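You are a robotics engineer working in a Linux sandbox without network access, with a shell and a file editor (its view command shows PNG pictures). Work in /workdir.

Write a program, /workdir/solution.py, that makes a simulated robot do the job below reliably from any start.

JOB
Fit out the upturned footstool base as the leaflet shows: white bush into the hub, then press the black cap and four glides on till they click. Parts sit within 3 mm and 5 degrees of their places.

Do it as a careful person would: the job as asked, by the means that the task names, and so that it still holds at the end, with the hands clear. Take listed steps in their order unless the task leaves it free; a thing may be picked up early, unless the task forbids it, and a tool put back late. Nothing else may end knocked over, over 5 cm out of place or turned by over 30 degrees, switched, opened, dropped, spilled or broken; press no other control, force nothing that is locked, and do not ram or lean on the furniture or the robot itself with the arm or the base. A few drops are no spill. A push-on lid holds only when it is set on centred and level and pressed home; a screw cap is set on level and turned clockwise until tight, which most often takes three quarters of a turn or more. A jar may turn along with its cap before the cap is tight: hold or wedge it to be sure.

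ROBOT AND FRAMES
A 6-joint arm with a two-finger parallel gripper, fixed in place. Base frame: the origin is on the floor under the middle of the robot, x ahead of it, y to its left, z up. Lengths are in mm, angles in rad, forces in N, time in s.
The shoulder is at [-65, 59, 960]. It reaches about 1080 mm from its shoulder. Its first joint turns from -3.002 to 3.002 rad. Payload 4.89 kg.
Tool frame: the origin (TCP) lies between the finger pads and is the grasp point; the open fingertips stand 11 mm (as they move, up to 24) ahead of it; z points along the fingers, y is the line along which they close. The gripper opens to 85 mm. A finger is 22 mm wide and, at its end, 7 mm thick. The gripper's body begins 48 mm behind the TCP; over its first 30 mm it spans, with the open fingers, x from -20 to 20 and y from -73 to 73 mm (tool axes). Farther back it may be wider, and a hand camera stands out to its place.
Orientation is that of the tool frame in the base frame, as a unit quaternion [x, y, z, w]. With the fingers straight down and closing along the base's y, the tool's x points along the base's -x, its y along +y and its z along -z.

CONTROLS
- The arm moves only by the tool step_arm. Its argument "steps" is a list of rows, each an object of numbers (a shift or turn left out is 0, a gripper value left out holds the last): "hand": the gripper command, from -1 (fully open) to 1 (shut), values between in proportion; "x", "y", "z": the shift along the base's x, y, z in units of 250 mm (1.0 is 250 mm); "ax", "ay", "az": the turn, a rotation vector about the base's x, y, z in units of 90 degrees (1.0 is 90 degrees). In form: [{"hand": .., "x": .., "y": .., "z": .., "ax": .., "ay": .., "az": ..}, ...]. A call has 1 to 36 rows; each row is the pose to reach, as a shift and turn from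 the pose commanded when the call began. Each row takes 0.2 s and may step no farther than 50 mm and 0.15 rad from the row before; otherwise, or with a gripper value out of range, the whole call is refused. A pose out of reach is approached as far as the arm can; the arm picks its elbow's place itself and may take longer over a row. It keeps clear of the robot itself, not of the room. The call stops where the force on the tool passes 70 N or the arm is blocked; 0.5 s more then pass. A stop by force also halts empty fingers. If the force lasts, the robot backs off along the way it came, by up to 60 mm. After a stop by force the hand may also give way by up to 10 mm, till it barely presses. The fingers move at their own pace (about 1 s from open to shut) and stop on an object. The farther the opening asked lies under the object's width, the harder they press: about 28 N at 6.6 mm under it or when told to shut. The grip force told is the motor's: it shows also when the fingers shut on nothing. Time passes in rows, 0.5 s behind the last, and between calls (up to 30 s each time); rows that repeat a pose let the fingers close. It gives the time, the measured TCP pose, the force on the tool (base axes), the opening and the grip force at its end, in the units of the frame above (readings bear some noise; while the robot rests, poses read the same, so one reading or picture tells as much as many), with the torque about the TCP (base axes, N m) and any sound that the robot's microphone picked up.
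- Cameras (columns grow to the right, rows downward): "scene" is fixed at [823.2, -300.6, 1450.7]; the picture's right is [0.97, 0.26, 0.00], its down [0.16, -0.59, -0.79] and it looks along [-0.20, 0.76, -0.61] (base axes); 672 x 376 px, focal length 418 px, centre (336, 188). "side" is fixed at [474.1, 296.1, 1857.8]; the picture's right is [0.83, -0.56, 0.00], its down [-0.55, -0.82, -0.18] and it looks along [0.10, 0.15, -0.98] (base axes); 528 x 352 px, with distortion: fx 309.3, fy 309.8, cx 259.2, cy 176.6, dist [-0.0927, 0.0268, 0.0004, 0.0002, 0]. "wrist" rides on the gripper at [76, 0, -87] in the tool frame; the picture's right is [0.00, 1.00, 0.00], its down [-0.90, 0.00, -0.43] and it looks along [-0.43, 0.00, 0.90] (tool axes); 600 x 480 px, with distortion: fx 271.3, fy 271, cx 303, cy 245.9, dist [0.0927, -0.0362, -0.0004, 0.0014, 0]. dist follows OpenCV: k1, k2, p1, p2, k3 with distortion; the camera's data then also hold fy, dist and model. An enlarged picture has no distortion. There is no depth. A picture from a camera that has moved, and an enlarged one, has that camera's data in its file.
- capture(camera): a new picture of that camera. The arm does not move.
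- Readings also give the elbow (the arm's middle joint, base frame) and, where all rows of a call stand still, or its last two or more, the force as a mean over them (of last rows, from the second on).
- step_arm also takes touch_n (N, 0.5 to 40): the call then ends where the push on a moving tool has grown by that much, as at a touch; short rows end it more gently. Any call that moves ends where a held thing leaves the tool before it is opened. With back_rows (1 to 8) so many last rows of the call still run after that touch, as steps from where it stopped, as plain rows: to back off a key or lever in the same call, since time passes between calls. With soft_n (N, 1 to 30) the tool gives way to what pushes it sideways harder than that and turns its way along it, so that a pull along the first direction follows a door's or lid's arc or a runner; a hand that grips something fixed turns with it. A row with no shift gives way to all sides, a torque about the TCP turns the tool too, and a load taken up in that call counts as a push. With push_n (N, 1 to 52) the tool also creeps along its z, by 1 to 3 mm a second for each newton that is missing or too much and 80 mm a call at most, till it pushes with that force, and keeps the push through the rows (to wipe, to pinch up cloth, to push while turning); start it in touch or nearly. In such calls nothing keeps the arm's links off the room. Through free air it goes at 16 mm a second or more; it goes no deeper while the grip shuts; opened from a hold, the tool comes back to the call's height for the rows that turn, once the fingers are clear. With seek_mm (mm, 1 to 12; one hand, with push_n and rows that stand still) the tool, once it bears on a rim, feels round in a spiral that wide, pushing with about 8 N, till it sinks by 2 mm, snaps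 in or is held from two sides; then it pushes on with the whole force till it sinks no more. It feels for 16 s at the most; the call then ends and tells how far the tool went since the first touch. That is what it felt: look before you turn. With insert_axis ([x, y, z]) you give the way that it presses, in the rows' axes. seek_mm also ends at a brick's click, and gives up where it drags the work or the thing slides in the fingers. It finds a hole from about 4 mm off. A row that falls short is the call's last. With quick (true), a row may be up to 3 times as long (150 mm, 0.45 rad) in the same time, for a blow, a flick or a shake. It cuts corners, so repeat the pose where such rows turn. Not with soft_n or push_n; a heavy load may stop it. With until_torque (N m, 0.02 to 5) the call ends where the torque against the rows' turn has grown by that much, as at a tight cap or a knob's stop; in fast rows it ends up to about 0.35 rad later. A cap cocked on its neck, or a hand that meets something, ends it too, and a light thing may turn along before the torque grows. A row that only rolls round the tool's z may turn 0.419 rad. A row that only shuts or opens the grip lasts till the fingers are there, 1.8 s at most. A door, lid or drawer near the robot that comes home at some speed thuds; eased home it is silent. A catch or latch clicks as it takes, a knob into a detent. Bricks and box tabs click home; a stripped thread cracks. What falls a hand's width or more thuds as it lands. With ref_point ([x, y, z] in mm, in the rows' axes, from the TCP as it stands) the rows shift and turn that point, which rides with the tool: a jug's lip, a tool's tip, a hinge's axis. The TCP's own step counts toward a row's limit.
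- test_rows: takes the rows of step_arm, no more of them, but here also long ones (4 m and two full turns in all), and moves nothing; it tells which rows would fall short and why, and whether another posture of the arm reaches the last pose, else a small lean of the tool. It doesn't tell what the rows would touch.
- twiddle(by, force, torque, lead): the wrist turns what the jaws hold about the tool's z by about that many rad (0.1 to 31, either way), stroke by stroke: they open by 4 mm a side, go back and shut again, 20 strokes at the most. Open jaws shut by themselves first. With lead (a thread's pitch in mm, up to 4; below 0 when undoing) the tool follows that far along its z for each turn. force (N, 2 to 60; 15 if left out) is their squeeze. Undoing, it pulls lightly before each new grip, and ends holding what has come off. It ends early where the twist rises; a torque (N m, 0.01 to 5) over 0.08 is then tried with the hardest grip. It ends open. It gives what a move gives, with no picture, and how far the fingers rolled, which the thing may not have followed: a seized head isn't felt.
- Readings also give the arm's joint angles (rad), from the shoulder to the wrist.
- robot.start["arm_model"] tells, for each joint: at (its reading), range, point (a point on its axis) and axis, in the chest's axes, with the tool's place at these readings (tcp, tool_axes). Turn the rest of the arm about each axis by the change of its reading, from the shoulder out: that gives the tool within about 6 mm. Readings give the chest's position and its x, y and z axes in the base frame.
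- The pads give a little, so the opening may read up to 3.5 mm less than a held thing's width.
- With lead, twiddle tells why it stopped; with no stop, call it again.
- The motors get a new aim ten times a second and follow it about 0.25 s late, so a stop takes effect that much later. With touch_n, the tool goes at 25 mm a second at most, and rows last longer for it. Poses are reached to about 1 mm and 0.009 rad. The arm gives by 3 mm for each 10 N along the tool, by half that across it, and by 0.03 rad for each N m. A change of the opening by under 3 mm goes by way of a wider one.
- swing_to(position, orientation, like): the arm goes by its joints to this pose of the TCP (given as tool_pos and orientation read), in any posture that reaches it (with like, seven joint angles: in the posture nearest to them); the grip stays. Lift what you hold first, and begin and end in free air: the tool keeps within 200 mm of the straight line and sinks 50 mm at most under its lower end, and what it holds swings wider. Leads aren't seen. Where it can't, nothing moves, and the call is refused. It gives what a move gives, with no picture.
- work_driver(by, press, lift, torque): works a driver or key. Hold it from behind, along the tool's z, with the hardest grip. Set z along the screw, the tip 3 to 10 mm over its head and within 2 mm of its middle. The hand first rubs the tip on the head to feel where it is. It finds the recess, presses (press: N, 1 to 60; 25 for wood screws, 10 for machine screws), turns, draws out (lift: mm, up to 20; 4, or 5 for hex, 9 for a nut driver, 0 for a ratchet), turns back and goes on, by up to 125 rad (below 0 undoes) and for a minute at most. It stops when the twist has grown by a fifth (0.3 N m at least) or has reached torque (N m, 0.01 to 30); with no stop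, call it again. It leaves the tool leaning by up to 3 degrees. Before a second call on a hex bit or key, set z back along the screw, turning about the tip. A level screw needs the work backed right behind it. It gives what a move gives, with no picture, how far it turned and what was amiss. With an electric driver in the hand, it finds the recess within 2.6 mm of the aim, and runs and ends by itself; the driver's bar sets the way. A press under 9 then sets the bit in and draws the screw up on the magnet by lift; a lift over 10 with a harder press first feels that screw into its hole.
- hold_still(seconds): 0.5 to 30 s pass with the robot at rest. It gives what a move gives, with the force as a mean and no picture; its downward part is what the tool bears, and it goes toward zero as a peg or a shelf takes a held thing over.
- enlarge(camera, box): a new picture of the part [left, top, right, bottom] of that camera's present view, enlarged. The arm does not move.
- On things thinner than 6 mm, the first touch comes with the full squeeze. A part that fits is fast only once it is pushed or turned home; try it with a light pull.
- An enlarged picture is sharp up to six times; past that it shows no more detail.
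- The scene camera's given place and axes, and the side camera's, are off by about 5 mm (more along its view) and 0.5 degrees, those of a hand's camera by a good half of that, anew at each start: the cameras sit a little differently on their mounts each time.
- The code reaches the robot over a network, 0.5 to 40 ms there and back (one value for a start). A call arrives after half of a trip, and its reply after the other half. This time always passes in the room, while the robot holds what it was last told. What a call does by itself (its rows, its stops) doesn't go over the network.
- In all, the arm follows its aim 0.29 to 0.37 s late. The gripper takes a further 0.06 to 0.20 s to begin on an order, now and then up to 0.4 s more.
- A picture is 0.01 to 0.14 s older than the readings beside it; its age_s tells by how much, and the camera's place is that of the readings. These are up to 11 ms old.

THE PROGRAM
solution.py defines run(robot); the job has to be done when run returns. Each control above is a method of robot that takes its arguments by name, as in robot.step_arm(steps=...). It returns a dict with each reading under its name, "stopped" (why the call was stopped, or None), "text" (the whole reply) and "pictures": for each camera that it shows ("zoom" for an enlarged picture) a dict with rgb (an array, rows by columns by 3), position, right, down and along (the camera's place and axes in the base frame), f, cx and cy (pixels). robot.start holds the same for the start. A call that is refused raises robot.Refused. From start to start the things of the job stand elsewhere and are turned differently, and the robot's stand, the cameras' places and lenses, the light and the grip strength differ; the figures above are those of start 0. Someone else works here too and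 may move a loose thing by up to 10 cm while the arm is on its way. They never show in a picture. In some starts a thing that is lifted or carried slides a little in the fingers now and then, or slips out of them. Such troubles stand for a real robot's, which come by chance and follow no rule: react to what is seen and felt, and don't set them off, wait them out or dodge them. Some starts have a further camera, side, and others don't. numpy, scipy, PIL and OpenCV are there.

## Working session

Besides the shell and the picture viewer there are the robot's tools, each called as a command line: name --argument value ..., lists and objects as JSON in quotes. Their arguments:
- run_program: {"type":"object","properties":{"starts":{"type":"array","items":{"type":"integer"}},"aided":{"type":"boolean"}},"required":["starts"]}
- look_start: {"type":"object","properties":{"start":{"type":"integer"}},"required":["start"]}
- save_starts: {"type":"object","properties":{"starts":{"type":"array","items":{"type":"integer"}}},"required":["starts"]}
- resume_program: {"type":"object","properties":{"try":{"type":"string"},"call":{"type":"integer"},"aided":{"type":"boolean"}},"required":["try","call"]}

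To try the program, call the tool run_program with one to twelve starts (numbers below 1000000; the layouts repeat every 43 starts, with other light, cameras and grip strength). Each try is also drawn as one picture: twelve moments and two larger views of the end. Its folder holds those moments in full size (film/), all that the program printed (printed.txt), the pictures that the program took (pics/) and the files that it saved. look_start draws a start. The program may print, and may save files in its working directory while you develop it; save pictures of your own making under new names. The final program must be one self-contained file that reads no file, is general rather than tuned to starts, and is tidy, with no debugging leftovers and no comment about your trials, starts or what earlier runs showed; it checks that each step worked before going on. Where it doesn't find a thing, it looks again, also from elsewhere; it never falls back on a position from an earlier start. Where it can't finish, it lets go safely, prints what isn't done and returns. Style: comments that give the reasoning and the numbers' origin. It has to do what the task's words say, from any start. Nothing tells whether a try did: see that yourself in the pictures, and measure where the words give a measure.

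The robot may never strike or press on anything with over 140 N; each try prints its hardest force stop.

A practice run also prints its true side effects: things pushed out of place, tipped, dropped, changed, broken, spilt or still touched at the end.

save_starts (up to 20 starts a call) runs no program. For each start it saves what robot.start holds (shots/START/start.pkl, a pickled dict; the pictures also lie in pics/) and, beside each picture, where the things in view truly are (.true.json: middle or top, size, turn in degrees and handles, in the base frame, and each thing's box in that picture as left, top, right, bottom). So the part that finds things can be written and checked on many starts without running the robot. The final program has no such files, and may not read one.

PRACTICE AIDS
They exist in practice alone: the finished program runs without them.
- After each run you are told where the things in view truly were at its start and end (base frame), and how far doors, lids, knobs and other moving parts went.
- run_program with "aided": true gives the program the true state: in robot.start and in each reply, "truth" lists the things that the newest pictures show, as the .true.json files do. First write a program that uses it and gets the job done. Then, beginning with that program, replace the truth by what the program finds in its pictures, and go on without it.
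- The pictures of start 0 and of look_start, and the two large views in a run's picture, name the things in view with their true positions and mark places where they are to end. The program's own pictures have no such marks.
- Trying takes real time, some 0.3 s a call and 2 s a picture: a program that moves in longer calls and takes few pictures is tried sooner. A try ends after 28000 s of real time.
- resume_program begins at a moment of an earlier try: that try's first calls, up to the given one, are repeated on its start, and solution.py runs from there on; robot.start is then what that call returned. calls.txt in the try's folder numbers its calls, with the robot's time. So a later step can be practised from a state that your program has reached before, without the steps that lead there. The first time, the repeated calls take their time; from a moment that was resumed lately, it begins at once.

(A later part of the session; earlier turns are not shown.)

```bash
cd /workdir/dev; cat p3_shape.py p4_things.py
```

```text
# ------------------------------------------------------------------------------------------------ shapes and their fit

# How a corner shows: only where it bounds the silhouette, as a change of shade that wanders with the light (good for
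# finding a part but not for measuring it), or as a true edge from any side.
ROUND, SHADED, CRISP = 0, 1, 2


class Shape:
    """A solid of revolution. Its profile runs anticlockwise through corners: (radius, height, how it shows)."""

    def __init__(self, profile, spacing=1.5):
        corners = np.array(profile, float)
        r, h = corners[:, 0], corners[:, 1]
        self.corners = corners  #D
        self.radius, self.low, self.high = r.max(), h.min(), h.max()
        sides = np.roll(corners[:, :2], -1, axis=0) - corners[:, :2]
        normals = unit(sides[:, ::-1] * [1, -1])
        rims, walls, skin = [], [], []
        for k in range(len(corners)):
            for phi in np.linspace(0, 2 * np.pi, int(2 * np.pi * r[k] / spacing), endpoint=False):
                rims.append((r[k], h[k], phi, corners[k, 2], *normals[k - 1], *normals[k]))
            count = int(np.linalg.norm(sides[k]) / spacing)
            for t in (np.arange(count) + 0.5) / max(count, 1):
                at = corners[k, :2] + t * sides[k]
                if at[0] > 0:
                    skin += [(*at, phi, *normals[k]) for phi in np.arange(12) * np.pi / 6]
                    if normals[k, 0] > 0.3:
                        walls.append((*at, *normals[k], *unit(sides[k])))
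        self.rims, self.walls, self.skin = np.array(rims).T, np.array(walls).reshape(-1, 6).T, np.array(skin).T
        # The section as a bitmap of 0.1 mm cells, shrunk a little so that a ray may graze the surface.
        section = np.zeros((int((self.high - self.low) * 10) + 9, int(self.radius * 10) + 9), np.uint8)
        cv2.fillPoly(section, [np.round(np.column_stack([r, h - self.low + 0.4]) * 10).astype(np.int32)], 1)
        self.section = cv2.erode(section, np.ones((3, 3), np.uint8)).astype(bool)

    def _unhidden(self, points, eye):
        steps = np.array([0.7, 1.5, 3, 5, 7, 9.5, 12, 15, 18, 22, 26, 31])[:, None, None]
        x, y, z = np.moveaxis(points + steps * unit(eye - points), -1, 0)
        row = np.clip((z - self.low + 0.4) * 10 + 0.5, 0, self.section.shape[0] - 1).astype(int)
        column = np.minimum(np.hypot(x, y) * 10 + 0.5, self.section.shape[1] - 1).astype(int)
        return ~self.section[row, column].any(axis=0)

    def outline(self, centre, axis, camera, least=CRISP):
        """Points on the edges seen from camera, and for each the direction across the edge and the line of sight."""
        frame = frame_about(axis)
        eye = (camera - centre) @ frame
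        r, h, phi, shows, r0, h0, r1, h1 = self.rims
        cos, sin = np.cos(phi), np.sin(phi)
        out, up = eye[0] * cos + eye[1] * sin - r, eye[2] - h
        faces = (r0 * out + h0 * up > 0).astype(int) + (r1 * out + h1 * up > 0)      # how many face the camera
        keep = (faces == 1) | ((faces == 2) & (shows >= least))
        points = [np.column_stack([r * cos, r * sin, h])[keep]]
        tangents = [np.column_stack([-sin, cos, 0 * h])[keep]]
        # A wall shows two straight lines, where the line of sight grazes it.
        r, h, nr, nh, tr, th = self.walls
        reach = (r - nh * (eye[2] - h) / nr) / max(np.hypot(eye[0], eye[1]), 1e-6)
        keep = np.abs(reach) < 1
        for sign in (-1, 1):
            phi = np.arctan2(eye[1], eye[0]) + sign * np.arccos(np.clip(reach, -1, 1))
            cos, sin = np.cos(phi), np.sin(phi)
            points.append(np.column_stack([r * cos, r * sin, h])[keep])
            tangents.append(np.column_stack([tr * cos, tr * sin, th])[keep])
        points, tangents = np.concatenate(points), np.concatenate(tangents)
        keep = self._unhidden(points, eye)
        points, tangents = points[keep], tangents[keep]
        return centre + points @ frame.T, unit(np.cross(points - eye, tangents)) @ frame.T

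    def surface(self, centre, axis, camera):
        """Points on the faces seen from camera."""
        frame = frame_about(axis)
        eye = (camera - centre) @ frame
        r, h, phi, nr, nh = self.skin
        points = np.column_stack([r * np.cos(phi), r * np.sin(phi), h])
        normals = np.column_stack([nr * np.cos(phi), nr * np.sin(phi), nh])
        keep = (np.sum(normals * unit(eye - points), axis=1) > 0.3) & self._unhidden(points, eye)
        return centre + points[keep] @ frame.T

    def rim_points(self, centre, axis):
        """A sparse set of points on all the rims."""
        r, h, phi = self.rims[:3, ::5]
        return centre + np.column_stack([r * np.cos(phi), r * np.sin(phi), h]) @ frame_about(axis).T

    def drop(self, axis):
        """How far the shape reaches below its centre."""
        return np.max(self.rims[0] * np.hypot(axis[0], axis[1]) - self.rims[1] * axis[2])


def edge_field(view, grid, step):
    """The picture's edges on a level grid, as complex numbers: twice the gradient's angle, with a length up to 1.

    Doubling the angle makes light-to-dark and dark-to-light alike, and lets unrelated edges cancel in a sum.
    """
    colours = cv2.GaussianBlur(view.colours(grid), (0, 0), 0.7)
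    dy, dx = np.gradient(colours, axis=(0, 1))
    field = np.mean((dx + 1j * dy) ** 2, axis=-1)
    seen = np.kron(view.shows(grid[::2, ::2]), np.ones((2, 2), bool))[:len(grid), :len(grid)]
    noise = np.median(np.abs(field[seen])) if seen.any() else 1.0
    return (seen * field / (np.abs(field) + 8 * noise + step ** 2)).astype(np.complex64)


def best_shift(field, grid, step, camera, points, normals, reach):
    """Slides an outline over an edge field by up to reach. Returns the summed agreement and the best shift."""
    plane = grid[0, 0, 2]
    on_plane = camera + (points - camera) * ((plane - camera[2]) / (points[:, 2] - camera[2]))[:, None]
    cells = int(reach / step)
    column, row = np.clip(np.round((on_plane - grid[0, 0])[:, :2] / step).astype(int), cells, len(grid) - cells - 1).T
    windows = np.lib.stride_tricks.sliding_window_view(field, (2 * cells + 1,) * 2)[row - cells, column - cells]
    phase = np.exp(-2j * np.arctan2(normals[:, 1], normals[:, 0])).astype(np.complex64)
    agreement = np.einsum("k,kij->ij", phase, windows).real
    i, j = np.unravel_index(np.argmax(agreement), agreement.shape)
    return agreement[i, j], np.array([j - cells, i - cells, 0]) * step


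def measure_edges(view, points, normals, reach):
    """For the points of an outline that the view shows: how far off, along its normal, the picture's edge lies.

    Returns those points, their normals, the offsets and whether an edge was found within reach at all.
    """
    seen = view.shows(points)
    points, normals = points[seen], normals[seen]
    if len(points) == 0:
        return points, normals, np.zeros(0), np.zeros(0, bool)
    step = 0.5 / view.pixels_per_mm(points[0])
    count = int(reach / step) + 4
    ticks = np.arange(-count, count + 1) * step
    probes = points[:, None] + ticks[:, None] * normals[:, None]
    colours = view.colours(probes)
    slope = np.linalg.norm(colours[:, 4:] - colours[:, :-4], axis=-1)
    # An edge that crosses the outline also changes the colour along it, and does not count.
    along = 2 * step * unit(np.cross(normals, points - view.position))[:, None]
    drift = np.linalg.norm(view.colours(probes[:, 3:-3] + along) - view.colours(probes[:, 3:-3] - along), axis=-1)
    before, here, after = slope[:, :-2], slope[:, 1:-1], slope[:, 2:]
    ticks = ticks[3:-3]
    peak = (here >= before) & (here > after) & (here > 1.0 + 2.5 * view.grain) & (drift < 0.45 * here)
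    best = np.argmax(peak * np.sqrt(here) * np.exp(-0.8 * (ticks / reach) ** 2), axis=1)
    pick = np.arange(len(points)), best
    between = 0.5 * (before[pick] - after[pick]) / np.minimum(before[pick] - 2 * here[pick] + after[pick], -1e-6)
    return points, normals, ticks[best] + np.clip(between, -1, 1) * step, peak[pick]


def robust_step(jacobian, offsets, reach, spread):
    """A least-squares step that discounts far edges. spread is how far each unknown may be expected to move."""
    step = np.zeros(len(spread))
    for _ in range(4):
        weights = 1 / (1 + ((offsets - jacobian @ step) / (0.3 * reach)) ** 2)
        weighted = jacobian.T * weights
        step = np.linalg.solve(weighted @ jacobian + np.diag((reach / np.array(spread)) ** 2), weighted @ offsets)
    return step


def edge_hits(view, shape, centre, axis):
    """How many points of the outline lie on an edge of the picture, and how many should."""
    points, normals = shape.outline(centre, axis, view.position, SHADED)
    found = measure_edges(view, points, normals, 0.35 + 0.5 / view.pixels_per_mm(centre))[3]
    return found.sum(), max(len(found), 0.4 * len(points), 1)


class Fit(namedtuple("Fit", "centre axis hits count")):
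    """A fitted pose, with how much of its outline was found."""

    @property
    def share(self):
        return self.hits / self.count

    @property
    def merit(self):
        """A pose that explains many edges beats one that explains a few of them as well."""
        return self.hits - 0.5 * self.count


def fit_shape(views, shape, centre, axis, spread=(3, 3, 3, 0.2, 0.2, 0.2), frame=np.eye(3), reach=2.5):
    """Pulls a shape's pose onto the edges in the views. spread holds shifts and turns in the axes of frame."""
    finest = 0.3 + 0.8 / views[0].pixels_per_mm(centre)
    for reach in np.geomspace(reach, finest, 8):
        rows, offsets = [], []
        for view in views:
            points, normals, offset, found = measure_edges(view, *shape.outline(centre, axis, view.position), reach)
            rows.append(np.hstack([normals @ frame, np.cross(points - centre, normals) @ frame])[found])
            offsets.append(offset[found])
        step = robust_step(np.concatenate(rows), np.concatenate(offsets), reach, spread)
        centre, axis = centre + frame @ step[:3], turn(frame @ step[3:]) @ axis
    return Fit(centre, axis, *np.sum([edge_hits(view, shape, centre, axis) for view in views], axis=0))


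FIXED = 1e-4      # the spread of an unknown that is not to move


def sight(view, shape, near, reach):
    """Finds an upright shape of known height within reach of a point."""
    grid = level_grid(near, shape.radius + reach + 16, 0.5)
    outline = shape.outline(near, UP, view.position)
    _, shift = best_shift(edge_field(view, grid, 0.5), grid, 0.5, view.position, *outline, reach)
    # The fit may move along the line of sight, so that a small error of scale does not spoil it.
    frame = frame_about(unit(near + shift - view.position))
    fit = fit_shape([view], shape, near + shift, UP, (3, 3, 20, FIXED, FIXED, FIXED), frame, reach=1.2)
    ray = fit.centre - view.position
    return fit._replace(centre=view.position + ray * (near[2] - view.position[2]) / ray[2])


# ----------------------------------------------------------------------------------------------------- the job's things

# A kind of part. Its axis points up when it is fitted, and heights count from its centre.
#   count: how many the job has            band: the heights between which the fingers hold it
#   home: its centre's height over its seat when it is fitted      entry: the same when it first meets the seat
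#   side_tilts: the angles in degrees at which it rests on its side
Kind = namedtuple("Kind", "name shape count band home entry side_tilts")

BUSH = Kind("white bush",
            Shape([(10.35, -11.2, CRISP), (11.1, -12, CRISP), (13.3, -12, CRISP), (14.05, -11.2, CRISP),
                   (14.05, 3.1, CRISP), (19.3, 3.1, CRISP), (20, 4.1, CRISP), (20, 11.1, CRISP), (19.25, 12, CRISP),
                   (11.1, 12, CRISP), (10.35, 11.1, CRISP)]),
            count=1, band=(4.0, 11.0), home=-3.1, entry=28.0, side_tilts=(69,))
CAP = Kind("black cap",
           Shape([(0, 1, ROUND), (10.2, 1, ROUND), (10.2, -6.2, ROUND), (11, -7, CRISP), (15.4, -7, ROUND),
                  (15.95, -6.4, ROUND), (15.95, 5, ROUND), (15.4, 6.3, SHADED), (14, 7, ROUND), (0, 7, ROUND)]),
           count=1, band=(-6.4, 5.0), home=15.7, entry=23.0, side_tilts=(90,))
GLIDE = Kind("glide",
             Shape([(0, -11, ROUND), (4.7, -11, SHADED), (6, -9.3, ROUND), (6, 0.2, ROUND), (12.45, 0.2, CRISP),
                    (12.4, 8.8, ROUND), (12.15, 9.95, SHADED), (11.4, 10.7, ROUND), (10.3, 11, ROUND), (0, 11, ROUND)]),
             count=4, band=(0.2, 9.2), home=-0.2, entry=11.0, side_tilts=(57, 95))
KINDS = (BUSH, CAP, GLIDE)

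Part = namedtuple("Part", "kind centre axis")

# The seats, with heights from their top faces. The hub has its steel post in the middle.
SOCKET = Shape([(0, -13.2, ROUND), (12.5, -13.2, ROUND), (12.5, -0.9, CRISP), (11.7, 0, CRISP), (7.25, 0, CRISP),
                (6.5, -0.9, CRISP), (6.5, -12, ROUND), (0, -12, ROUND)], spacing=1.0)
POST = [(10, 14.4, ROUND), (8, 16.1, CRISP), (0, 16.1, ROUND)]
HUB_WALL = [(0, -18.5, ROUND), (26, -18.5, ROUND), (26, -1, CRISP), (25, 0, CRISP)]
HUB = Shape(HUB_WALL + [(15.35, 0, CRISP), (14.5, -0.9, ROUND), (14.5, -16, ROUND), (10, -16, ROUND)] + POST)
BUSHED_HUB = Shape(HUB_WALL + [(19.3, 0, ROUND), (20, 1, CRISP), (20, 8, CRISP), (19.25, 8.9, CRISP), (11.1, 8.9, CRISP),
                               (10, 7.6, ROUND)] + POST)

# The base and the board under it; heights from the board's top.
RING_RADIUS, TUBE_RADIUS, RING_HEIGHT = 137.1, 9.0, 83.6
SOCKET_HEIGHT, HUB_HEIGHT = 96.5, 74.3
SPOKE_RADIUS, SPOKE_CURVE = 8.0, np.polynomial.Polynomial.fit([25, 75, 125], [26, 35, 67], 2)      # height by radius
PLATE_HALF, PLATE_THICKNESS = 85.0, 5.0
BOARD_HALF, BOARD_THICKNESS = np.array([310.0, 170.0]), 11.0
STRIP_AT, STRIP_HALF = np.array([230.0, -50.0]), np.array([15.0, 43.0, 16.0])       # the two wooden strips
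LEAFLET_WIDTH, BENCH_HALF = 420.0, 590.0


def chroma(rgb):
    """Log colour ratios: (green against red and blue, red against blue)."""
    r, g, b = np.moveaxis(np.log(np.asarray(rgb) + 10.0), -1, 0)
    return np.stack([g - (r + b) / 2, r - b], axis=-1)
```

```bash
cd /workdir/dev; cat p5_site.py p6_motion.py
```

```text
# ------------------------------------------------------------------------------------------------------- the workplace

USUAL_BENCH_HEIGHT = 750.0      # a first guess only; the calibration measures the height


def largest_patch(mask):
    labels, count = ndimage.label(mask)
    return labels == 1 + np.argmax(np.bincount(labels.ravel(), minlength=2)[1:]) if count else mask


def green_points(view, centre, half, step):
    """The points of a level plane that show the board's green mat."""
    grid = level_grid(centre, half, step)
    green = chroma(view.colours(grid))[..., 0] - np.median(chroma(view.smooth[::4, ::4])[..., 0])
    mask = ndimage.binary_opening((green > 0.09) & view.shows(grid), iterations=2)
    # The ring and the spokes cut the mat into pieces, which lie close together.
    return grid[mask & largest_patch(ndimage.binary_dilation(mask, iterations=int(25 / step)))]


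def tube_outline(points, tangents, radius, camera):
    across = unit(np.cross(points - camera, tangents))
    return np.concatenate([points + radius * across, points - radius * across]), np.concatenate([across, across])


def box_distance(offsets, half):
    """Signed distance to a box. Given (radius, height) as offsets, it is that to a cylinder."""
    beyond = [np.abs(offset) - size for offset, size in zip(offsets, half)]
    return np.sqrt(sum(np.maximum(b, 0) ** 2 for b in beyond)) + np.minimum(np.maximum.reduce(beyond), 0)


def part_distance(points, part):
    """Signed distance to the cylinder around a part."""
    offset = points - part.centre
    height = offset @ part.axis
    radius = np.sqrt(np.maximum(np.sum(offset ** 2, axis=-1) - height ** 2, 0))
    return box_distance([radius, height], [part.kind.shape.radius, part.kind.shape.high])


class Base(namedtuple("Base", "centre yaw")):
    """The footstool base: the middle of its plate's underside, and the azimuth of its first socket.

    Its seats are numbered: 0 to 3 are the sockets and 4 is the hub.
    """

    def seat(self, k):
        if k == 4:
            return self.centre + UP * HUB_HEIGHT
        return self.centre + UP * SOCKET_HEIGHT + RING_RADIUS * heading(self.yaw + k * np.pi / 2)

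    def distance(self, points):
        """Signed distance to the base, with the parts' room on it left free."""
        x, y, z = np.moveaxis((points - self.centre) @ turn(UP * self.yaw), -1, 0)
        along, across = np.maximum(np.abs(x), np.abs(y)), np.minimum(np.abs(x), np.abs(y))     # the nearest spoke
        radius, on_spoke = np.hypot(x, y), np.clip(along, 25, 125)
        spoke = np.sqrt((along - on_spoke) ** 2 + across ** 2 + (0.8 * (z - SPOKE_CURVE(on_spoke))) ** 2)
        return np.minimum.reduce([
            box_distance([(along + across) / np.sqrt(2), z], [PLATE_HALF, PLATE_THICKNESS]),
            box_distance([radius, z], [HUB.radius, HUB_HEIGHT]), box_distance([radius, z], [10, HUB_HEIGHT + HUB.high]),
            box_distance([np.hypot(along - RING_RADIUS, across), z - SOCKET_HEIGHT + 16], [SOCKET.radius, 16]),
            np.hypot(radius - RING_RADIUS, z - RING_HEIGHT) - TUBE_RADIUS, spoke - SPOKE_RADIUS])


def find_base(view, near, reach):
    """The base, roughly: its place by the ring's outline and its turn by the spokes'. None if it is not in view."""
    step = 1.5
    grid = level_grid(near + UP * RING_HEIGHT, RING_RADIUS + reach + 20, step)
    field = edge_field(view, grid, step)
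    outward = np.array([heading(a) for a in np.arange(120) * np.pi / 60])
    ring = tube_outline(near + UP * RING_HEIGHT + RING_RADIUS * outward, np.cross(UP, outward), TUBE_RADIUS, view.position)
    agreement, shift = best_shift(field, grid, step, view.position, *ring, reach)
    if agreement < 0.25 * len(ring[0]):
        return None
    radii = np.arange(35.0, 120.0, 4.0)[:, None]

    def spoke_agreement(azimuth):
        spoke = tube_outline(near + shift + radii * heading(azimuth) + SPOKE_CURVE(radii) * UP,
                             heading(azimuth) + SPOKE_CURVE.deriv()(radii) * UP, SPOKE_RADIUS, view.position)
        return best_shift(field, grid, step, view.position, *spoke, 0)[0]

    by_degree = np.array([spoke_agreement(a) for a in np.radians(np.arange(360))]).reshape(4, 90).sum(axis=0)
    return Base(near + shift, np.radians(np.argmax(by_degree)))


class Site:
    """What is known of the workplace, and how far any point is from it."""

    def __init__(self, view, near, robot_root):
        """Reads the board's place, the bench's colour and the leaflet's place off a view from high above."""
        mat = green_points(view, near, 480, 2.0)
        if len(mat) < 5000:
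            raise Trouble("the green board is not in view")
        (x, y), sides, angle = cv2.minAreaRect(mat[:, :2].astype(np.float32))
        if np.abs(np.sort(sides)[::-1] - 2 * BOARD_HALF).max() > 40:
            raise Trouble("the green board is not wholly in view")
        back = heading(np.radians(angle) + (np.pi / 2 if sides[0] > sides[1] else 0))
        self.origin = np.array([x, y, near[2]])
        back *= np.sign(back @ (self.origin - robot_root))
        self.axes = np.array([np.cross(back, UP), back, UP])      # to the right, to the back, up
        self.bench = near[2] - BOARD_THICKNESS
        beside = np.array([self.at(u, v) for u in (-420, -380, -340, 340, 380, 420) for v in range(-150, 150, 10)])
        colours = view.colours(beside[view.shows(beside)])
        self.grey = np.median(chroma(colours), axis=0)
        self.leaflet = self._find_leaflet(view, np.median(colours))
        self.base = None
        self.loose, self.fitted = [], []

    def at(self, u, v, height=0.0):
        return self.origin + np.array([u, v, height]) @ self.axes

    def local(self, points):
        return np.moveaxis((points - self.origin) @ self.axes.T, -1, 0)

    def _find_leaflet(self, view, bench_brightness):
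        """The leaflet's foot line v = a + b u, and the span of u that it may cover: (a, b, left, right)."""
        u, v = np.meshgrid(np.arange(-500.0, 500.0, 4.0), np.arange(BOARD_HALF[1] + 4, 330.0, 2.0))
        grid = self.origin + np.stack([u, v, 0 * u - BOARD_THICKNESS], axis=-1) @ self.axes
        seen = view.shows(grid)
        paper = largest_patch(ndimage.binary_closing(seen & (view.colours(grid)[..., 0] > 1.12 * bench_brightness)))
        first = paper.argmax(axis=0)
        columns = np.flatnonzero(paper.any(axis=0) & seen[np.maximum(first - 3, 0), np.arange(len(first))])
        if len(columns) < 30:
            return BOARD_HALF[1] + 10, 0.0, -400.0, 400.0          # keep off all the ground behind the board
        u, v = u[0, columns], v[first[columns], 0]
        slopes = np.linspace(-0.35, 0.35, 71)
        feet = np.array([np.percentile(v - slope * u, 5) for slope in slopes])
        on_line = np.abs(v - slopes[:, None] * u - feet[:, None]) < 4
        best = np.argmax(on_line.sum(axis=1))
        ends = u[on_line[best]]
        # Where an end is hidden, the sheet may reach as far as its full width allows.
        return feet[best], slopes[best], min(ends[0], ends[-1] - LEAFLET_WIDTH), max(ends[-1], ends[0] + LEAFLET_WIDTH)

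    def leaflet_distance(self, points):
        """Signed distance to the wedge behind the leaflet's face. It is 300 mm tall and leans back by 24 degrees."""
        u, v, z = self.local(points)
        foot, slope, left, right = self.leaflet
        before = (foot + slope * u - v) / np.hypot(1, slope) * np.cos(0.42) + (z + BOARD_THICKNESS) * np.sin(0.42)
        return np.maximum.reduce([before, left - 25 - u, u - right - 25, z - 275]) - 5

    def ground_distance(self, points):
        """Signed distance to what a part can rest on: the bench, the board, its strips and the base."""
        u, v, z = self.local(points)
        return np.minimum.reduce([
            z + BOARD_THICKNESS, box_distance([u, v, z + BOARD_THICKNESS], [*BOARD_HALF, BOARD_THICKNESS]),
            box_distance([np.abs(u) - STRIP_AT[0], v - STRIP_AT[1], z], STRIP_HALF), self.base.distance(points)])

    def distance(self, points, without=None):
        """Signed distance to everything but the part given as without. A wall and a shelf flank the bench."""
        distances = [self.ground_distance(points), self.leaflet_distance(points), BENCH_HALF - np.abs(self.local(points)[0])]
        distances += [part_distance(points, part) for part in self.loose + self.fitted if part is not without]
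        return np.minimum.reduce(distances)

    def gap(self, part):
        """How far a part in this pose would float over the ground, or sink into it if negative."""
        return self.ground_distance(part.kind.shape.rim_points(part.centre, part.axis)).min()


# ------------------------------------------------------------------------------------------------------ getting about

# Balls (x, y, z, radius) in the tool frame around the camera, the box opposite it and the gripper's body.
HOUSINGS = np.array([(85, 0, -98, 32), (-58, 0, -110, 36), (0, 0, -115, 45), (0, 0, -160, 45), (0, 0, -205, 45)], float)


@lru_cache(maxsize=None)
def hand_balls(opening):
    """The hand as balls in the tool frame: those of the housings, and points all over the fingers and the palm."""
    points = []
    for (low, high), spacing in zip(finger_boxes(opening), (6, 9, 12, 18) * 2):
        ticks = [np.linspace(a, b, int(np.ceil((b - a) / spacing)) + 1) for a, b in zip(low, high)]
        points.append(np.stack(np.meshgrid(*ticks), axis=-1).reshape(-1, 3))
    points = np.concatenate(points)
    return np.concatenate([np.column_stack([points, np.zeros(len(points))]), HOUSINGS])


class Pilot:
    """Takes the tool from pose to pose without touching what the site holds."""

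    def __init__(self, arm, site):
        self.arm, self.site = arm, site
        self.held = None              # the part in the fingers, with its pose in the tool frame

    def clearances(self, poses, opening, without=None, held=None):
        """For each pose, the least distance from the hand, the wrist and a held part to anything."""
        balls = hand_balls(round(opening))
        if held is not None:
            balls = np.concatenate([balls, np.pad(held.kind.shape.rim_points(held.centre, held.axis), ((0, 0), (0, 1)))])
        placed = np.array([np.concatenate([np.column_stack([p + balls[:, :3] @ R.T, balls[:, 3]]),
                                           self.arm.link_balls(p, R)]) for p, R in poses], np.float32)
        return np.min(self.site.distance(placed[..., :3], without) - placed[..., 3], axis=1)

    def _raised(self, p, R, height):
        """The pose lifted to a height, and drawn in toward the robot as far as the arm's reach asks."""
        p = np.array([p[0], p[1], max(p[2], height)])
        roll = self.arm.roll(p, R)
        while self.arm.slack(p, R) < 15 and np.hypot(*(p - self.arm.root)[:2]) > 400:
            p = p - 5 * unit((p - self.arm.root) * [1, 1, 0])
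        return p, self.arm.rolled(p, R[:, 2], roll)

    def _routes(self, p, R):
        """Lists of waypoints, the shortest first: straight, then up, over and down."""
        p0, R0 = self.arm.aim_p, self.arm.aim_R
        yield [(p, R)]
        for back_out, back_in in ((0, 0), (60, 0), (0, 60), (60, 60), (130, 130)):
            first, last = (p0 - back_out * R0[:, 2], R0), (p - back_in * R[:, 2], R)
            for height in self.site.origin[2] + np.array([90, 160, 210, 270, 350]):
                yield [first, self._raised(*first, height), self._raised(*last, height), last, (p, R)]

    def _margin(self, route):
        """How far a route stays beyond the clearance asked: 1 mm at its ends, growing to 15 mm away from them."""
        poses = [(self.arm.aim_p, self.arm.aim_R)]
        for p, R in route:
            poses += self.arm.line(p, R, start=poses[-1], shift=12)
        if any(self.arm.slack(p, R) < 3 for p, R in poses[1:]):
            return -np.inf
        steps = [np.linalg.norm(b[0] - a[0]) + 60 * np.linalg.norm(b[1] - a[1]) for a, b in zip(poses, poses[1:])]
        way = np.concatenate([[0], np.cumsum(steps)])
        clearances = self.clearances(poses, max(self.arm.width, self.arm.opening), held=self.held)
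        asked = np.minimum(15, 1 + 0.1 * np.minimum(way, way[-1] - way))
        # From a start in touch with something, it is enough not to come any closer.
        asked = np.where(way < 40, np.minimum(asked, clearances[0] - 0.5), asked)
        return np.min(np.where(clearances < np.minimum(asked, 1), -np.inf, clearances - asked))

    def travel(self, p, R):
        """Goes to a pose by the first clear route, or else by the least tight one."""
        best, best_margin = None, -np.inf
        for route in self._routes(p, R):
            margin = self._margin(route)
            if margin > best_margin:
                best, best_margin = route, margin
            if margin >= 0:
                break
        if best is None:
            raise Trouble("there is no clear way for the arm")
        for p, R in best:         # a call for each leg, so that no corner is cut
            there = np.linalg.norm(p - self.arm.aim_p) < 0.01 and np.linalg.norm(R - self.arm.aim_R) < 1e-4
            if not there and not self.arm.move(p, R):
                raise Trouble(f"the arm was stopped on its way ({self.arm.reply['stopped']})")

    def in_sight(self, point, camera):
        """Whether nothing on the site stands between a camera and the room around a point."""
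        ray = point + np.arange(30.0, 200.0, 5.0)[:, None] * unit(camera - point)
        return min(self.site.base.distance(ray).min(), self.site.leaflet_distance(ray).min()) > 15

    def viewpoint(self, point, camera):
        """A pose that puts the camera at a place, with the point in the part of the picture that the hand leaves free."""
        options = []
        for pointing in [-UP] + [-leaning(tilt, azimuth) for tilt in (0.2, 0.4, 0.6) for azimuth in np.arange(8) * np.pi / 4]:
            for azimuth in np.arange(16) * np.pi / 8:
                R = attitude(heading(azimuth), pointing)
                right, down, along = CAMERA_AXES @ ((point - camera) @ R)
                if abs(right) < 0.55 * along and -0.55 * along < down < 0.08 * along:
                    p = camera - R @ CAMERA_AT
                    if self.arm.reaches(p, R):
                        roll_change = abs(self.arm.roll(p, R) - self.arm.roll(self.arm.aim_p, self.arm.aim_R))
                        options.append((3 * angle_between(pointing, -UP) + 0.5 * roll_change + abs(right) / along, p, R))
        for _, p, R in sorted(options, key=lambda option: option[0])[:40]:
            if self.clearances([(p, R)], FULL_OPENING, held=self.held)[0] > 20:
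                return p, R
        return None


def overhead(arm, point, height, camera_side, lean=0.0):
    """The pose at a height over a point and aimed at it, leaning outward by lean or by as much as the reach asks."""
    outward = unit((point - arm.root) * [1, 1, 0])
    for tilt in np.arange(lean, 0.8, 0.04):
        pointing = outward * np.sin(tilt) - UP * np.cos(tilt)
        p, R = point - height * pointing, attitude(camera_side, pointing)
        if arm.reaches(p, R):
            return p, R
    raise Trouble("the work is out of reach")


# --------------------------------------------------------------------------------------------------------- calibration

def sightings(views, base, reach):
    """Where the views show the seats: (view, seat, pixel) for each one whose outline is found."""
    found = []
    for view in views:
        for k in range(5):
            shape = HUB if k == 4 else SOCKET
            if view.shows(shape.rim_points(base.seat(k), UP)).mean() > 0.85:
                fit = sight(view, shape, base.seat(k), reach)
                if fit.share > 0.45:
                    found.append((view, k, view.project(fit.centre)))
    return found


def calibrate(views, base):
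    """Solves for the camera's mounting error and the base's pose together, from views with the hand turned about."""
    state = np.array([0, 0, 0, 0, 0, 0, *base.centre, base.yaw])

    def residuals(state):
        errors = [state[:3] / 30, state[3:6] * 10]            # the mounting error is known to be small
        for view, k, pixel in seen:
            view.remount(state[:6])
            seat = Base(state[6:9], state[9]).seat(k)
            errors.append((view.project(seat) - pixel) / view.pixels_per_mm(seat))
        return np.concatenate(errors)

    for reach in (16, 3):
        seen = sightings(views, Base(state[6:9], state[9]), reach)
        if len(seen) < 10:
            return None
        state = optimize.least_squares(residuals, state, loss="soft_l1", f_scale=0.3,
                                       x_scale=[1, 1, 1, 0.003, 0.003, 0.003, 1, 1, 1, 0.01]).x
        errors = residuals(state)
    dbg('calib', len(seen), state[:3], np.degrees(state[3:6]), state[6:9], np.degrees(state[9]), np.percentile(np.abs(errors), 80), np.abs(errors).max())  #D
    return (state[:6], Base(state[6:9], state[9])) if np.percentile(np.abs(errors), 80) < 0.6 else None
```

```bash
cd /workdir/dev; cat p7_find.py; cat collect.py dbg.py lib.py t3.py t4.py; cat ../mont.py ../tl.py; ls ../runs; df -h /workdir | tail -1; nproc
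```

```text
# --------------------------------------------------------------------------------------------------- finding the parts

def likely_axes(kind):
    """The axes of a part that stands, lies upside down or on its side, or is tipped over an edge."""
    axes = [UP, -UP]
    for tilt in np.radians((*kind.side_tilts, 28, 125, 152)):
        count = int(24 * np.sin(tilt))
        axes += [leaning(tilt, azimuth) for azimuth in np.arange(count) * 2 * np.pi / count]
    return np.array(axes)


def scan(view, shape, axes, near, reach, count):
    """Slides the outline for each axis around a point. Returns the best few poses (centre, axis) that differ."""
    step = 0.7
    grid = level_grid(near, shape.radius * 2 + reach + 2, step)
    field = edge_field(view, grid, step)
    scored = []
    for axis in axes:
        points, normals = shape.outline(near, axis, view.position, SHADED)
        agreement, shift = best_shift(field, grid, step, view.position, points, normals, reach)
        if agreement > 0.22 * len(points):
            scored.append((agreement - 0.2 * len(points), near + shift, axis))
    chosen = []
    for _, centre, axis in sorted(scored, key=lambda entry: -entry[0]):
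        if len(chosen) < count and all(angle_between(axis, other) > 0.35 for _, other in chosen):
            chosen.append((centre, axis))
    return chosen


def untinted(rgb, grey):
    """Whether colours are the bench's grey or the bush's warm white, not the mat's green, brown or wood."""
    green, red = np.moveaxis(chroma(rgb) - grey, -1, 0)
    return (green < 0.08) & (green > -0.07 + 0.4 * np.maximum(red, 0)) & (np.abs(red) < 0.25)


def round_spots(view, centre, half, grey):
    """The points of a level square that have an untinted patch with edges all around it, the roundest first."""
    grid = level_grid(centre, half + 24, 1.0)
    field = edge_field(view, grid, 1.0)
    # Whichever way a part lies, most of its outline runs round its centre, 9 to 21 mm out. A straight edge
    # touches such a ring on one side only, so the four sides are scored apart and the best one is left out.
    offset = level_grid(np.zeros(3), 24, 1.0)[1:, 1:]
    distance, bearing = np.linalg.norm(offset, axis=-1), np.arctan2(offset[..., 1], offset[..., 0])
    roundness = np.zeros(field.shape)
    for radius in (11.5, 15.5, 19.0):
        sides = []
        for side in np.arange(4) * np.pi / 2:
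            arc = np.exp(-0.5 * ((distance - radius) / 2.0) ** 2) * (np.cos(bearing - side) > np.sqrt(0.5))
            sides.append(cv2.filter2D(field.real, -1, arc * np.cos(2 * bearing) / arc.sum())
                         + cv2.filter2D(field.imag, -1, arc * np.sin(2 * bearing) / arc.sum()))
        roundness = np.maximum(roundness, np.sort(sides, axis=0)[:3].mean(axis=0))
    roundness *= ndimage.uniform_filter(untinted(view.colours(grid), grey).astype(float), 25) > 0.3
    peaks = (roundness == ndimage.maximum_filter(roundness, 25)) & (roundness > 0.07)
    peaks &= np.abs(grid - centre).max(axis=-1) <= half
    dbg('spots', view.no, *[(np.round(g[:2]).tolist(), round(float(r), 2)) for g, r in zip(grid[peaks], roundness[peaks])])  #D
    return grid[peaks][np.argsort(-roundness[peaks])]


def guesses(view, near, grey, kinds=KINDS):
    """The poses in which a part would explain one view of a spot, the best first: (fit, kind)."""
    found = []
    for kind in kinds:
        for centre, axis in scan(view, kind.shape, likely_axes(kind), near, 13, 5):
            faces = kind.shape.surface(centre, axis, view.position)
            faces = faces[view.shows(faces)]
            if len(faces) > 8 and untinted(view.colours(faces), grey).mean() > 0.5:
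                frame = frame_about(unit(centre - view.position))
                found.append((fit_shape([view], kind.shape, centre, axis, (3, 3, 3, 0.2, 0.2, 0.2), frame), kind))
    return sorted(found, key=lambda entry: -entry[0].merit)


def crossing(views, points):
    """The point nearest to the lines of sight from the views through their points."""
    across = [np.eye(3) - np.outer(*[unit(point - view.position)] * 2) for view, point in zip(views, points)]
    return np.linalg.solve(sum(across), sum(a @ point for a, point in zip(across, points)))


def recognise(views, guessed, site):
    """The part that explains two views best and rests on something, from the guesses for each: (fit, kind) or None."""
    found = []
    for view, other, entries in zip(views, views[::-1], guessed):
        for fit, kind in [entry for entry in entries if entry[0].share > 0.35][:6]:
            for centre, _ in scan(other, kind.shape, [fit.axis], fit.centre, 20, 1):
                both = fit_shape(views, kind.shape, crossing([view, other], [fit.centre, centre]), fit.axis)
                if abs(site.gap(Part(kind, both.centre, both.axis))) < 4:
                    found.append((both, kind))
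    return max(found, key=lambda entry: entry[0].merit, default=None)


class Scout:
    """Looks for the loose parts with the wrist camera and enters them in the site."""

    def __init__(self, eye, pilot):
        self.eye, self.pilot, self.site = eye, pilot, pilot.site

    def missing(self):
        known = [part.kind for part in self.site.loose + self.site.fitted]
        return [kind for kind in KINDS if sum(other is kind for other in known) < kind.count]

    def _look(self, point, cameras, span):
        """A picture of a point from the first of the camera places that has it in sight and can be reached."""
        for camera in cameras:
            pose = self.pilot.viewpoint(point, camera)
            if pose is not None:
                self.pilot.travel(*pose)
                return self.eye.close(point, span)
        return None

    def inspect(self, near, kinds=KINDS):
        """The part at a spot, measured in two close pictures from different sides. None if there is none."""
        places = [near + 240 * leaning(tilt, azimuth) for tilt in (0.55, 0.25) for azimuth in np.arange(10) * np.pi / 5]
        places = [place for place in places if self.pilot.in_sight(near, place)]
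        camera = self.pilot.arm.p + self.pilot.arm.R @ CAMERA_AT
        first = self._look(near, sorted(places, key=lambda place: np.linalg.norm(place - camera)), 90)
        guessed = [guesses(first, near, self.site.grey, kinds) if first else []]
        dbg(' insp', near, first and first.no, *[(k.name[-5:], round(f.share, 2), int(f.merit), int(np.degrees(angle_between(f.axis, UP)))) for f, k in guessed[0][:3]])  #D
        if not any(fit.share > 0.45 for fit, _ in guessed[0]):
            return None
        near = guessed[0][0][0].centre
        apart = angle_between(np.array(places) - near, first.position - near)
        second = self._look(near, [places[k] for k in np.argsort(np.abs(apart - 0.9)) if apart[k] > 0.3], 90)
        if second is None:
            return None
        guessed.append(guesses(second, near, self.site.grey, kinds))
        fit, kind = recognise([first, second], guessed, self.site) or (None, None)
        dbg('   both', *([] if fit is None else (kind.name, fit.centre, np.degrees(angle_between(fit.axis, UP)), fit.share, fit.merit)))  #D
        if fit is None or fit.share < 0.55:
            return None
        # A part that is so nearly upright or upside down rests on its flat face.
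        return Part(kind, fit.centre, UP * np.sign(fit.axis[2]) if abs(fit.axis[2]) > np.cos(0.1) else fit.axis)

    def _is_new(self, point, distance):
        return all(np.linalg.norm(point - part.centre) > distance for part in self.site.loose)

    def search(self, near):
        """Goes over the bench tile by tile, from near outward and then again from other sides, till none is missing."""
        site = self.site
        tiles = [site.at(u, v, 8) for u in (-540, -360, -180, 0, 180, 360, 540) for v in (-100, 90, 280)]
        # The parts were laid out on and beside the board; farther tiles come last.
        tiles.sort(key=lambda tile: np.linalg.norm(tile - near) + 1000 * (abs(site.local(tile)[0]) > 400 or site.local(tile)[1] > 200))
        for slant in ((0, -0.1), (0, -0.55), (0.5, -0.2), (-0.5, -0.2)):
            empty = []
            for tile in tiles:
                if not self.missing():
                    return
                inward = unit((self.pilot.arm.root - tile) * [1, 1, 0])
                cameras = [tile + 360 * unit(np.array([*slant, 1]) @ site.axes + k * inward) for k in (0, 0.25, 0.5, 0.8)]
                view = self._look(tile, cameras, 290)
                for spot in round_spots(view, tile, 125, site.grey) if view else ():
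                    clear = site.leaflet_distance(spot) > 0 and -215 < site.local(spot)[1] and abs(site.local(spot)[0]) < 590
                    if not (clear and self._is_new(spot, 20)) or any(np.linalg.norm(spot - e) < 10 for e in empty):
                        continue
                    part = self.inspect(spot)
                    if part is not None and self._is_new(part.centre, 12):
                        site.loose.append(part)
                    else:
                        empty.append(spot)

def run(robot):
    arm=Arm(robot); eye=Eye(arm)
    c=green_points(View(robot.start['pictures']['scene']),UP*750,1300,5.).mean(0); out=unit((c-arm.root)*[1,1,0])
    arm.move(*overhead(arm,c,440,-out)); v=eye.whole()
    site=Site(v,c,arm.root); site.base=find_base(v,site.origin,110); pilot=Pilot(arm,site)
    dbg('site',site.origin,site.axes[0],np.array(site.leaflet),site.base.centre,site.base.yaw)
    T=robot.capture(camera='wrist')['truth']+robot.start['truth']
    C=[]
    for az,h,lean in ((0,260,0),(1.9,110,0),(-1.9,110,0),(0,150,0.45)):
        pilot.travel(*overhead(arm,site.base.seat(4),h,turn(UP*az)@-out,lean))
        w=eye.whole()
        for k in range(5):
            if w.shows(SOCKET.rim_points(site.base.seat(k),UP)).all(): C.append(eye.close(site.base.seat(k),90))
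    eye.mount,site.base=calibrate(C,site.base)
    pilot.travel(*overhead(arm,site.base.centre,440,-site.axes[1])); v=eye.whole(); base=site.base
    site=Site(v,base.centre,arm.root); site.base=base; pilot.site=site
    dbg('site',site.origin,site.axes[0],np.array(site.leaflet),site.base.centre,site.base.yaw)
    _pk.dump(dict(site.__dict__,base=tuple(base)),open('site.pkl','wb'))
    T+=robot.capture(camera='wrist')['truth']
    sc=Scout(eye,pilot); sc.search(site.at(-300,-50))
    for p in site.loose:
        t=min(T,key=lambda t:np.linalg.norm(p.centre-t['centre']))
        dbg('found',p.kind.name,t['name'][-5:],p.centre-t['centre'],np.degrees(angle_between(p.axis,UP)),t['tilt'])


import pickle as _pk, time as _tm
_LOG=[]
_F=open('dbg.txt','w')
def dbg(*a):
    _F.write(' '.join(str(np.round(x,2).tolist()) if isinstance(x,(np.ndarray,float,np.floating)) else str(x) for x in a)+'\n'); _F.flush()
_ov=Eye._view
def _nv(self,reply,key):
    v=_ov(self,reply,key); p=dict(reply['pictures'][key]); p['rgb']=cv2.imencode('.png',p['rgb'])[1]
    _pk.dump(dict(pic=p,tcp=self.arm.p,opening=self.arm.width,mount=self.mount.copy(),truth=reply.get('truth')),open('v%03d.pkl'%len(_LOG),'wb'))
    v.no=len(_LOG); _LOG.append(0); return v
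Eye._view=_nv
import sys,glob,pickle,os
os.environ.setdefault('OMP_NUM_THREADS','1'); os.environ.setdefault('OPENBLAS_NUM_THREADS','1')
sys.path.insert(0,'/workdir')
from mont import mont
for f in sorted(glob.glob('/workdir/dev/p[0-9]_*.py')): exec(compile(open(f).read(),f,'exec'))
np.set_printoptions(suppress=True,precision=2,linewidth=170)
def loadv(run,i):
    d=pickle.load(open(f'/workdir/runs/{run}/v{i:03d}.pkl','rb')); p=dict(d['pic']); p['rgb']=cv2.imdecode(p['rgb'],1)
    v=View(p,d['tcp'],d['opening'],d['mount']); v.truth=d['truth']; return v
def start(i): return pickle.load(open(f'/workdir/shots/{i}/start.pkl','rb'))
def draw(v,shape,c,a,size=None,col=(0,255,255),w=300):
    P,N=shape.outline(c,a,v.position); P=P[v.shows(P)]; size=size or shape.radius*3.4
    m=v.project(c); h=v.pixels_per_mm(c)*size/2; k=w/(2*h)
    M=np.array([[k,0,w/2-k*m[0]],[0,k,w/2-k*m[1]]]); im=cv2.warpAffine(v.rgb,M,(w,w),flags=cv2.INTER_CUBIC)
    for u in (v.project(P)-m)*k+w/2: cv2.circle(im,(int(u[0]*16),int(u[1]*16)),12,col,-1,cv2.LINE_AA,4)
    return im
def dbg(*a): print(*[np.round(x,2) if isinstance(x,(np.ndarray,float)) else x for x in a])
from lib import *
import re,time
from tl import things
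os.chdir('/workdir')
def site_of(run):
    S=Site.__new__(Site); S.__dict__.update(pickle.load(open(f'runs/{run}/site.pkl','rb'))); S.base=Base(*S.base); return S
def truth(run):
    s=int(run.split('start')[1])%43 or 43
    return [t for t in things(s) if 'footstool' not in t['name']]
def insps(run):
    L=open(f'runs/{run}/dbg.txt').read().split('\n')
    for i,l in enumerate(L):
        m=re.match(r' insp (\[.*?\]) (\d+)',l)
        if m: yield np.array(eval(m[1])),int(m[2]),L[i+1].startswith('   both')
def tiles(run):
    for l in open(f'runs/{run}/dbg.txt'):
        if l.startswith('spots'):
            a=l.split(None,2); yield int(a[1]),eval('['+(a[2].replace(') (','),(') if len(a)>2 else '')+']')
if __name__=='__main__':
  ims=[]
  for run in ('011_start6','011_start37','011_start42'):
    T=truth(run); C=np.array([t['centre'] for t in T]); tr=[];fa=[]
    for no,sp in tiles(run):
        for g,r in sp:
            d=np.linalg.norm(C[:,:2]-g,axis=1); (tr if d.min()<13 else fa).append(r)
    print(run,len(T),sorted(tr),len(fa),sorted(fa)[-12:])
    for near,no,both in insps(run):
        d=np.linalg.norm(C[:,:2]-near[:2],axis=1); t=T[d.argmin()]
        if d.min()<13 and both:
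            V=[loadv(run,no),loadv(run,no+1)]; k=[k for k in KINDS if k.name.split()[-1] in t['name']][0]
            f=max([fit_shape(V,k.shape,np.array(t['centre']),leaning(np.radians(t['tilt']),az)) for az in np.arange(12 if t['tilt']%180 else 1)*np.pi/6],key=lambda f:f.merit)
            o=[]
            for v in V:
                F=frame_about(unit(f.centre-v.position)); g=fit_shape([v],k.shape,f.centre,f.axis,(3,3,FIXED,FIXED,FIXED,FIXED),F,reach=1); o.append(f'{np.linalg.norm(g.centre-f.centre):.2f}/{g.share:.2f}')
                ims.append(draw(v,k.shape,f.centre,f.axis,w=225,size=56))
            print('   ',k.name,f.centre-t['centre'],round(np.degrees(angle_between(f.axis,UP))),t['tilt'],round(f.share,2),*o)
  mont(ims[:40],'pics/a.png',8,225)
from t3 import *
for run in sys.argv[1:]:
    T=truth(run); C=np.array([t['centre'] for t in T]); S=site_of(run); fa1=[];fa2=[]; t0=time.time(); n=0
    for near,no,both in insps(run):
        d=np.linalg.norm(C[:,:2]-near[:2],axis=1); t=T[d.argmin()]
        if not both or (n>35 and d.min()>13): continue
        n+=1
        V=[loadv(run,no),loadv(run,no+1)]; G=[guesses(v,near,S.grey) for v in V]; r=recognise(V,G,S); s1=max([g[0].share for g in G[0]],default=0)
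        if d.min()<13: print('  ',t['name'][-5:],t['tilt'],'%.2f'%s1,*([] if not r else [r[1].name[-5:],r[0].centre-t['centre'],round(np.degrees(angle_between(r[0].axis,UP))),'%.2f'%r[0].share]),'grain %.1f'%V[0].grain)
        elif d.min()>30: fa1.append(round(float(s1),2)); fa2.append(round(float(r[0].share),2) if r else 0)
    print(run,len(fa1),sorted(fa1)[-8:],sorted(fa2)[-8:],round((time.time()-t0)/n,1))
import sys
from PIL import Image
def mont(files,out,cols=3,w=600):
    ims=[Image.open(f).convert('RGB') if isinstance(f,str) else Image.fromarray(f) for f in files]
    ims=[a.resize((w,round(a.height*w/a.width)),Image.LANCZOS) for a in ims]
    h=max(a.height for a in ims); rows=(len(ims)+cols-1)//cols
    im=Image.new('RGB',(w*min(cols,len(ims)),h*rows))
    for i,a in enumerate(ims): im.paste(a,((i%cols)*w,(i//cols)*h))
    im.save(out)
if __name__=='__main__':
    mont(sys.argv[4:],sys.argv[1],int(sys.argv[2]),int(sys.argv[3]))
import pickle, json, numpy as np, glob, sys
def things(i):
    out={}
    for f in glob.glob(f'shots/{i}/pics/*.true.json'):
        for t in json.load(open(f))['things']:
            out[(t['name'],tuple(t['centre']))]=t
    return list(out.values())
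if __name__=='__main__':
  for i in range(60):
    d=pickle.load(open(f'shots/{i}/start.pkl','rb'))
    T=things(i)
    s=f"{i} n={sum('footstool' not in t['name'] for t in T)} {'side' in d['pictures']} "
    for t in T:
        if t['name']=='footstool base': s+=f"base{t['centre']} yaw {t['yaw']} "
        if t['name']=='footstool job board': s+=f"board yaw {t['yaw']} "
    for t in T:
        if 'footstool' not in t['name'] and t['tilt']>0: s+=f" | {t['name'].split()[-1]} z{t['centre'][2]} tilt {t['tilt']}"
    print(s)
005_start0
005_start1
005_start17
005_start28
005_start8
005_start9
006_start0
007_start0
009_start1
009_start28
009_start9
010_start13
010_start28
010_start42
010_start6
010_start8
011_start37
011_start42
011_start6
/dev/vda        252G  1.9G   80G   3% /
2
```

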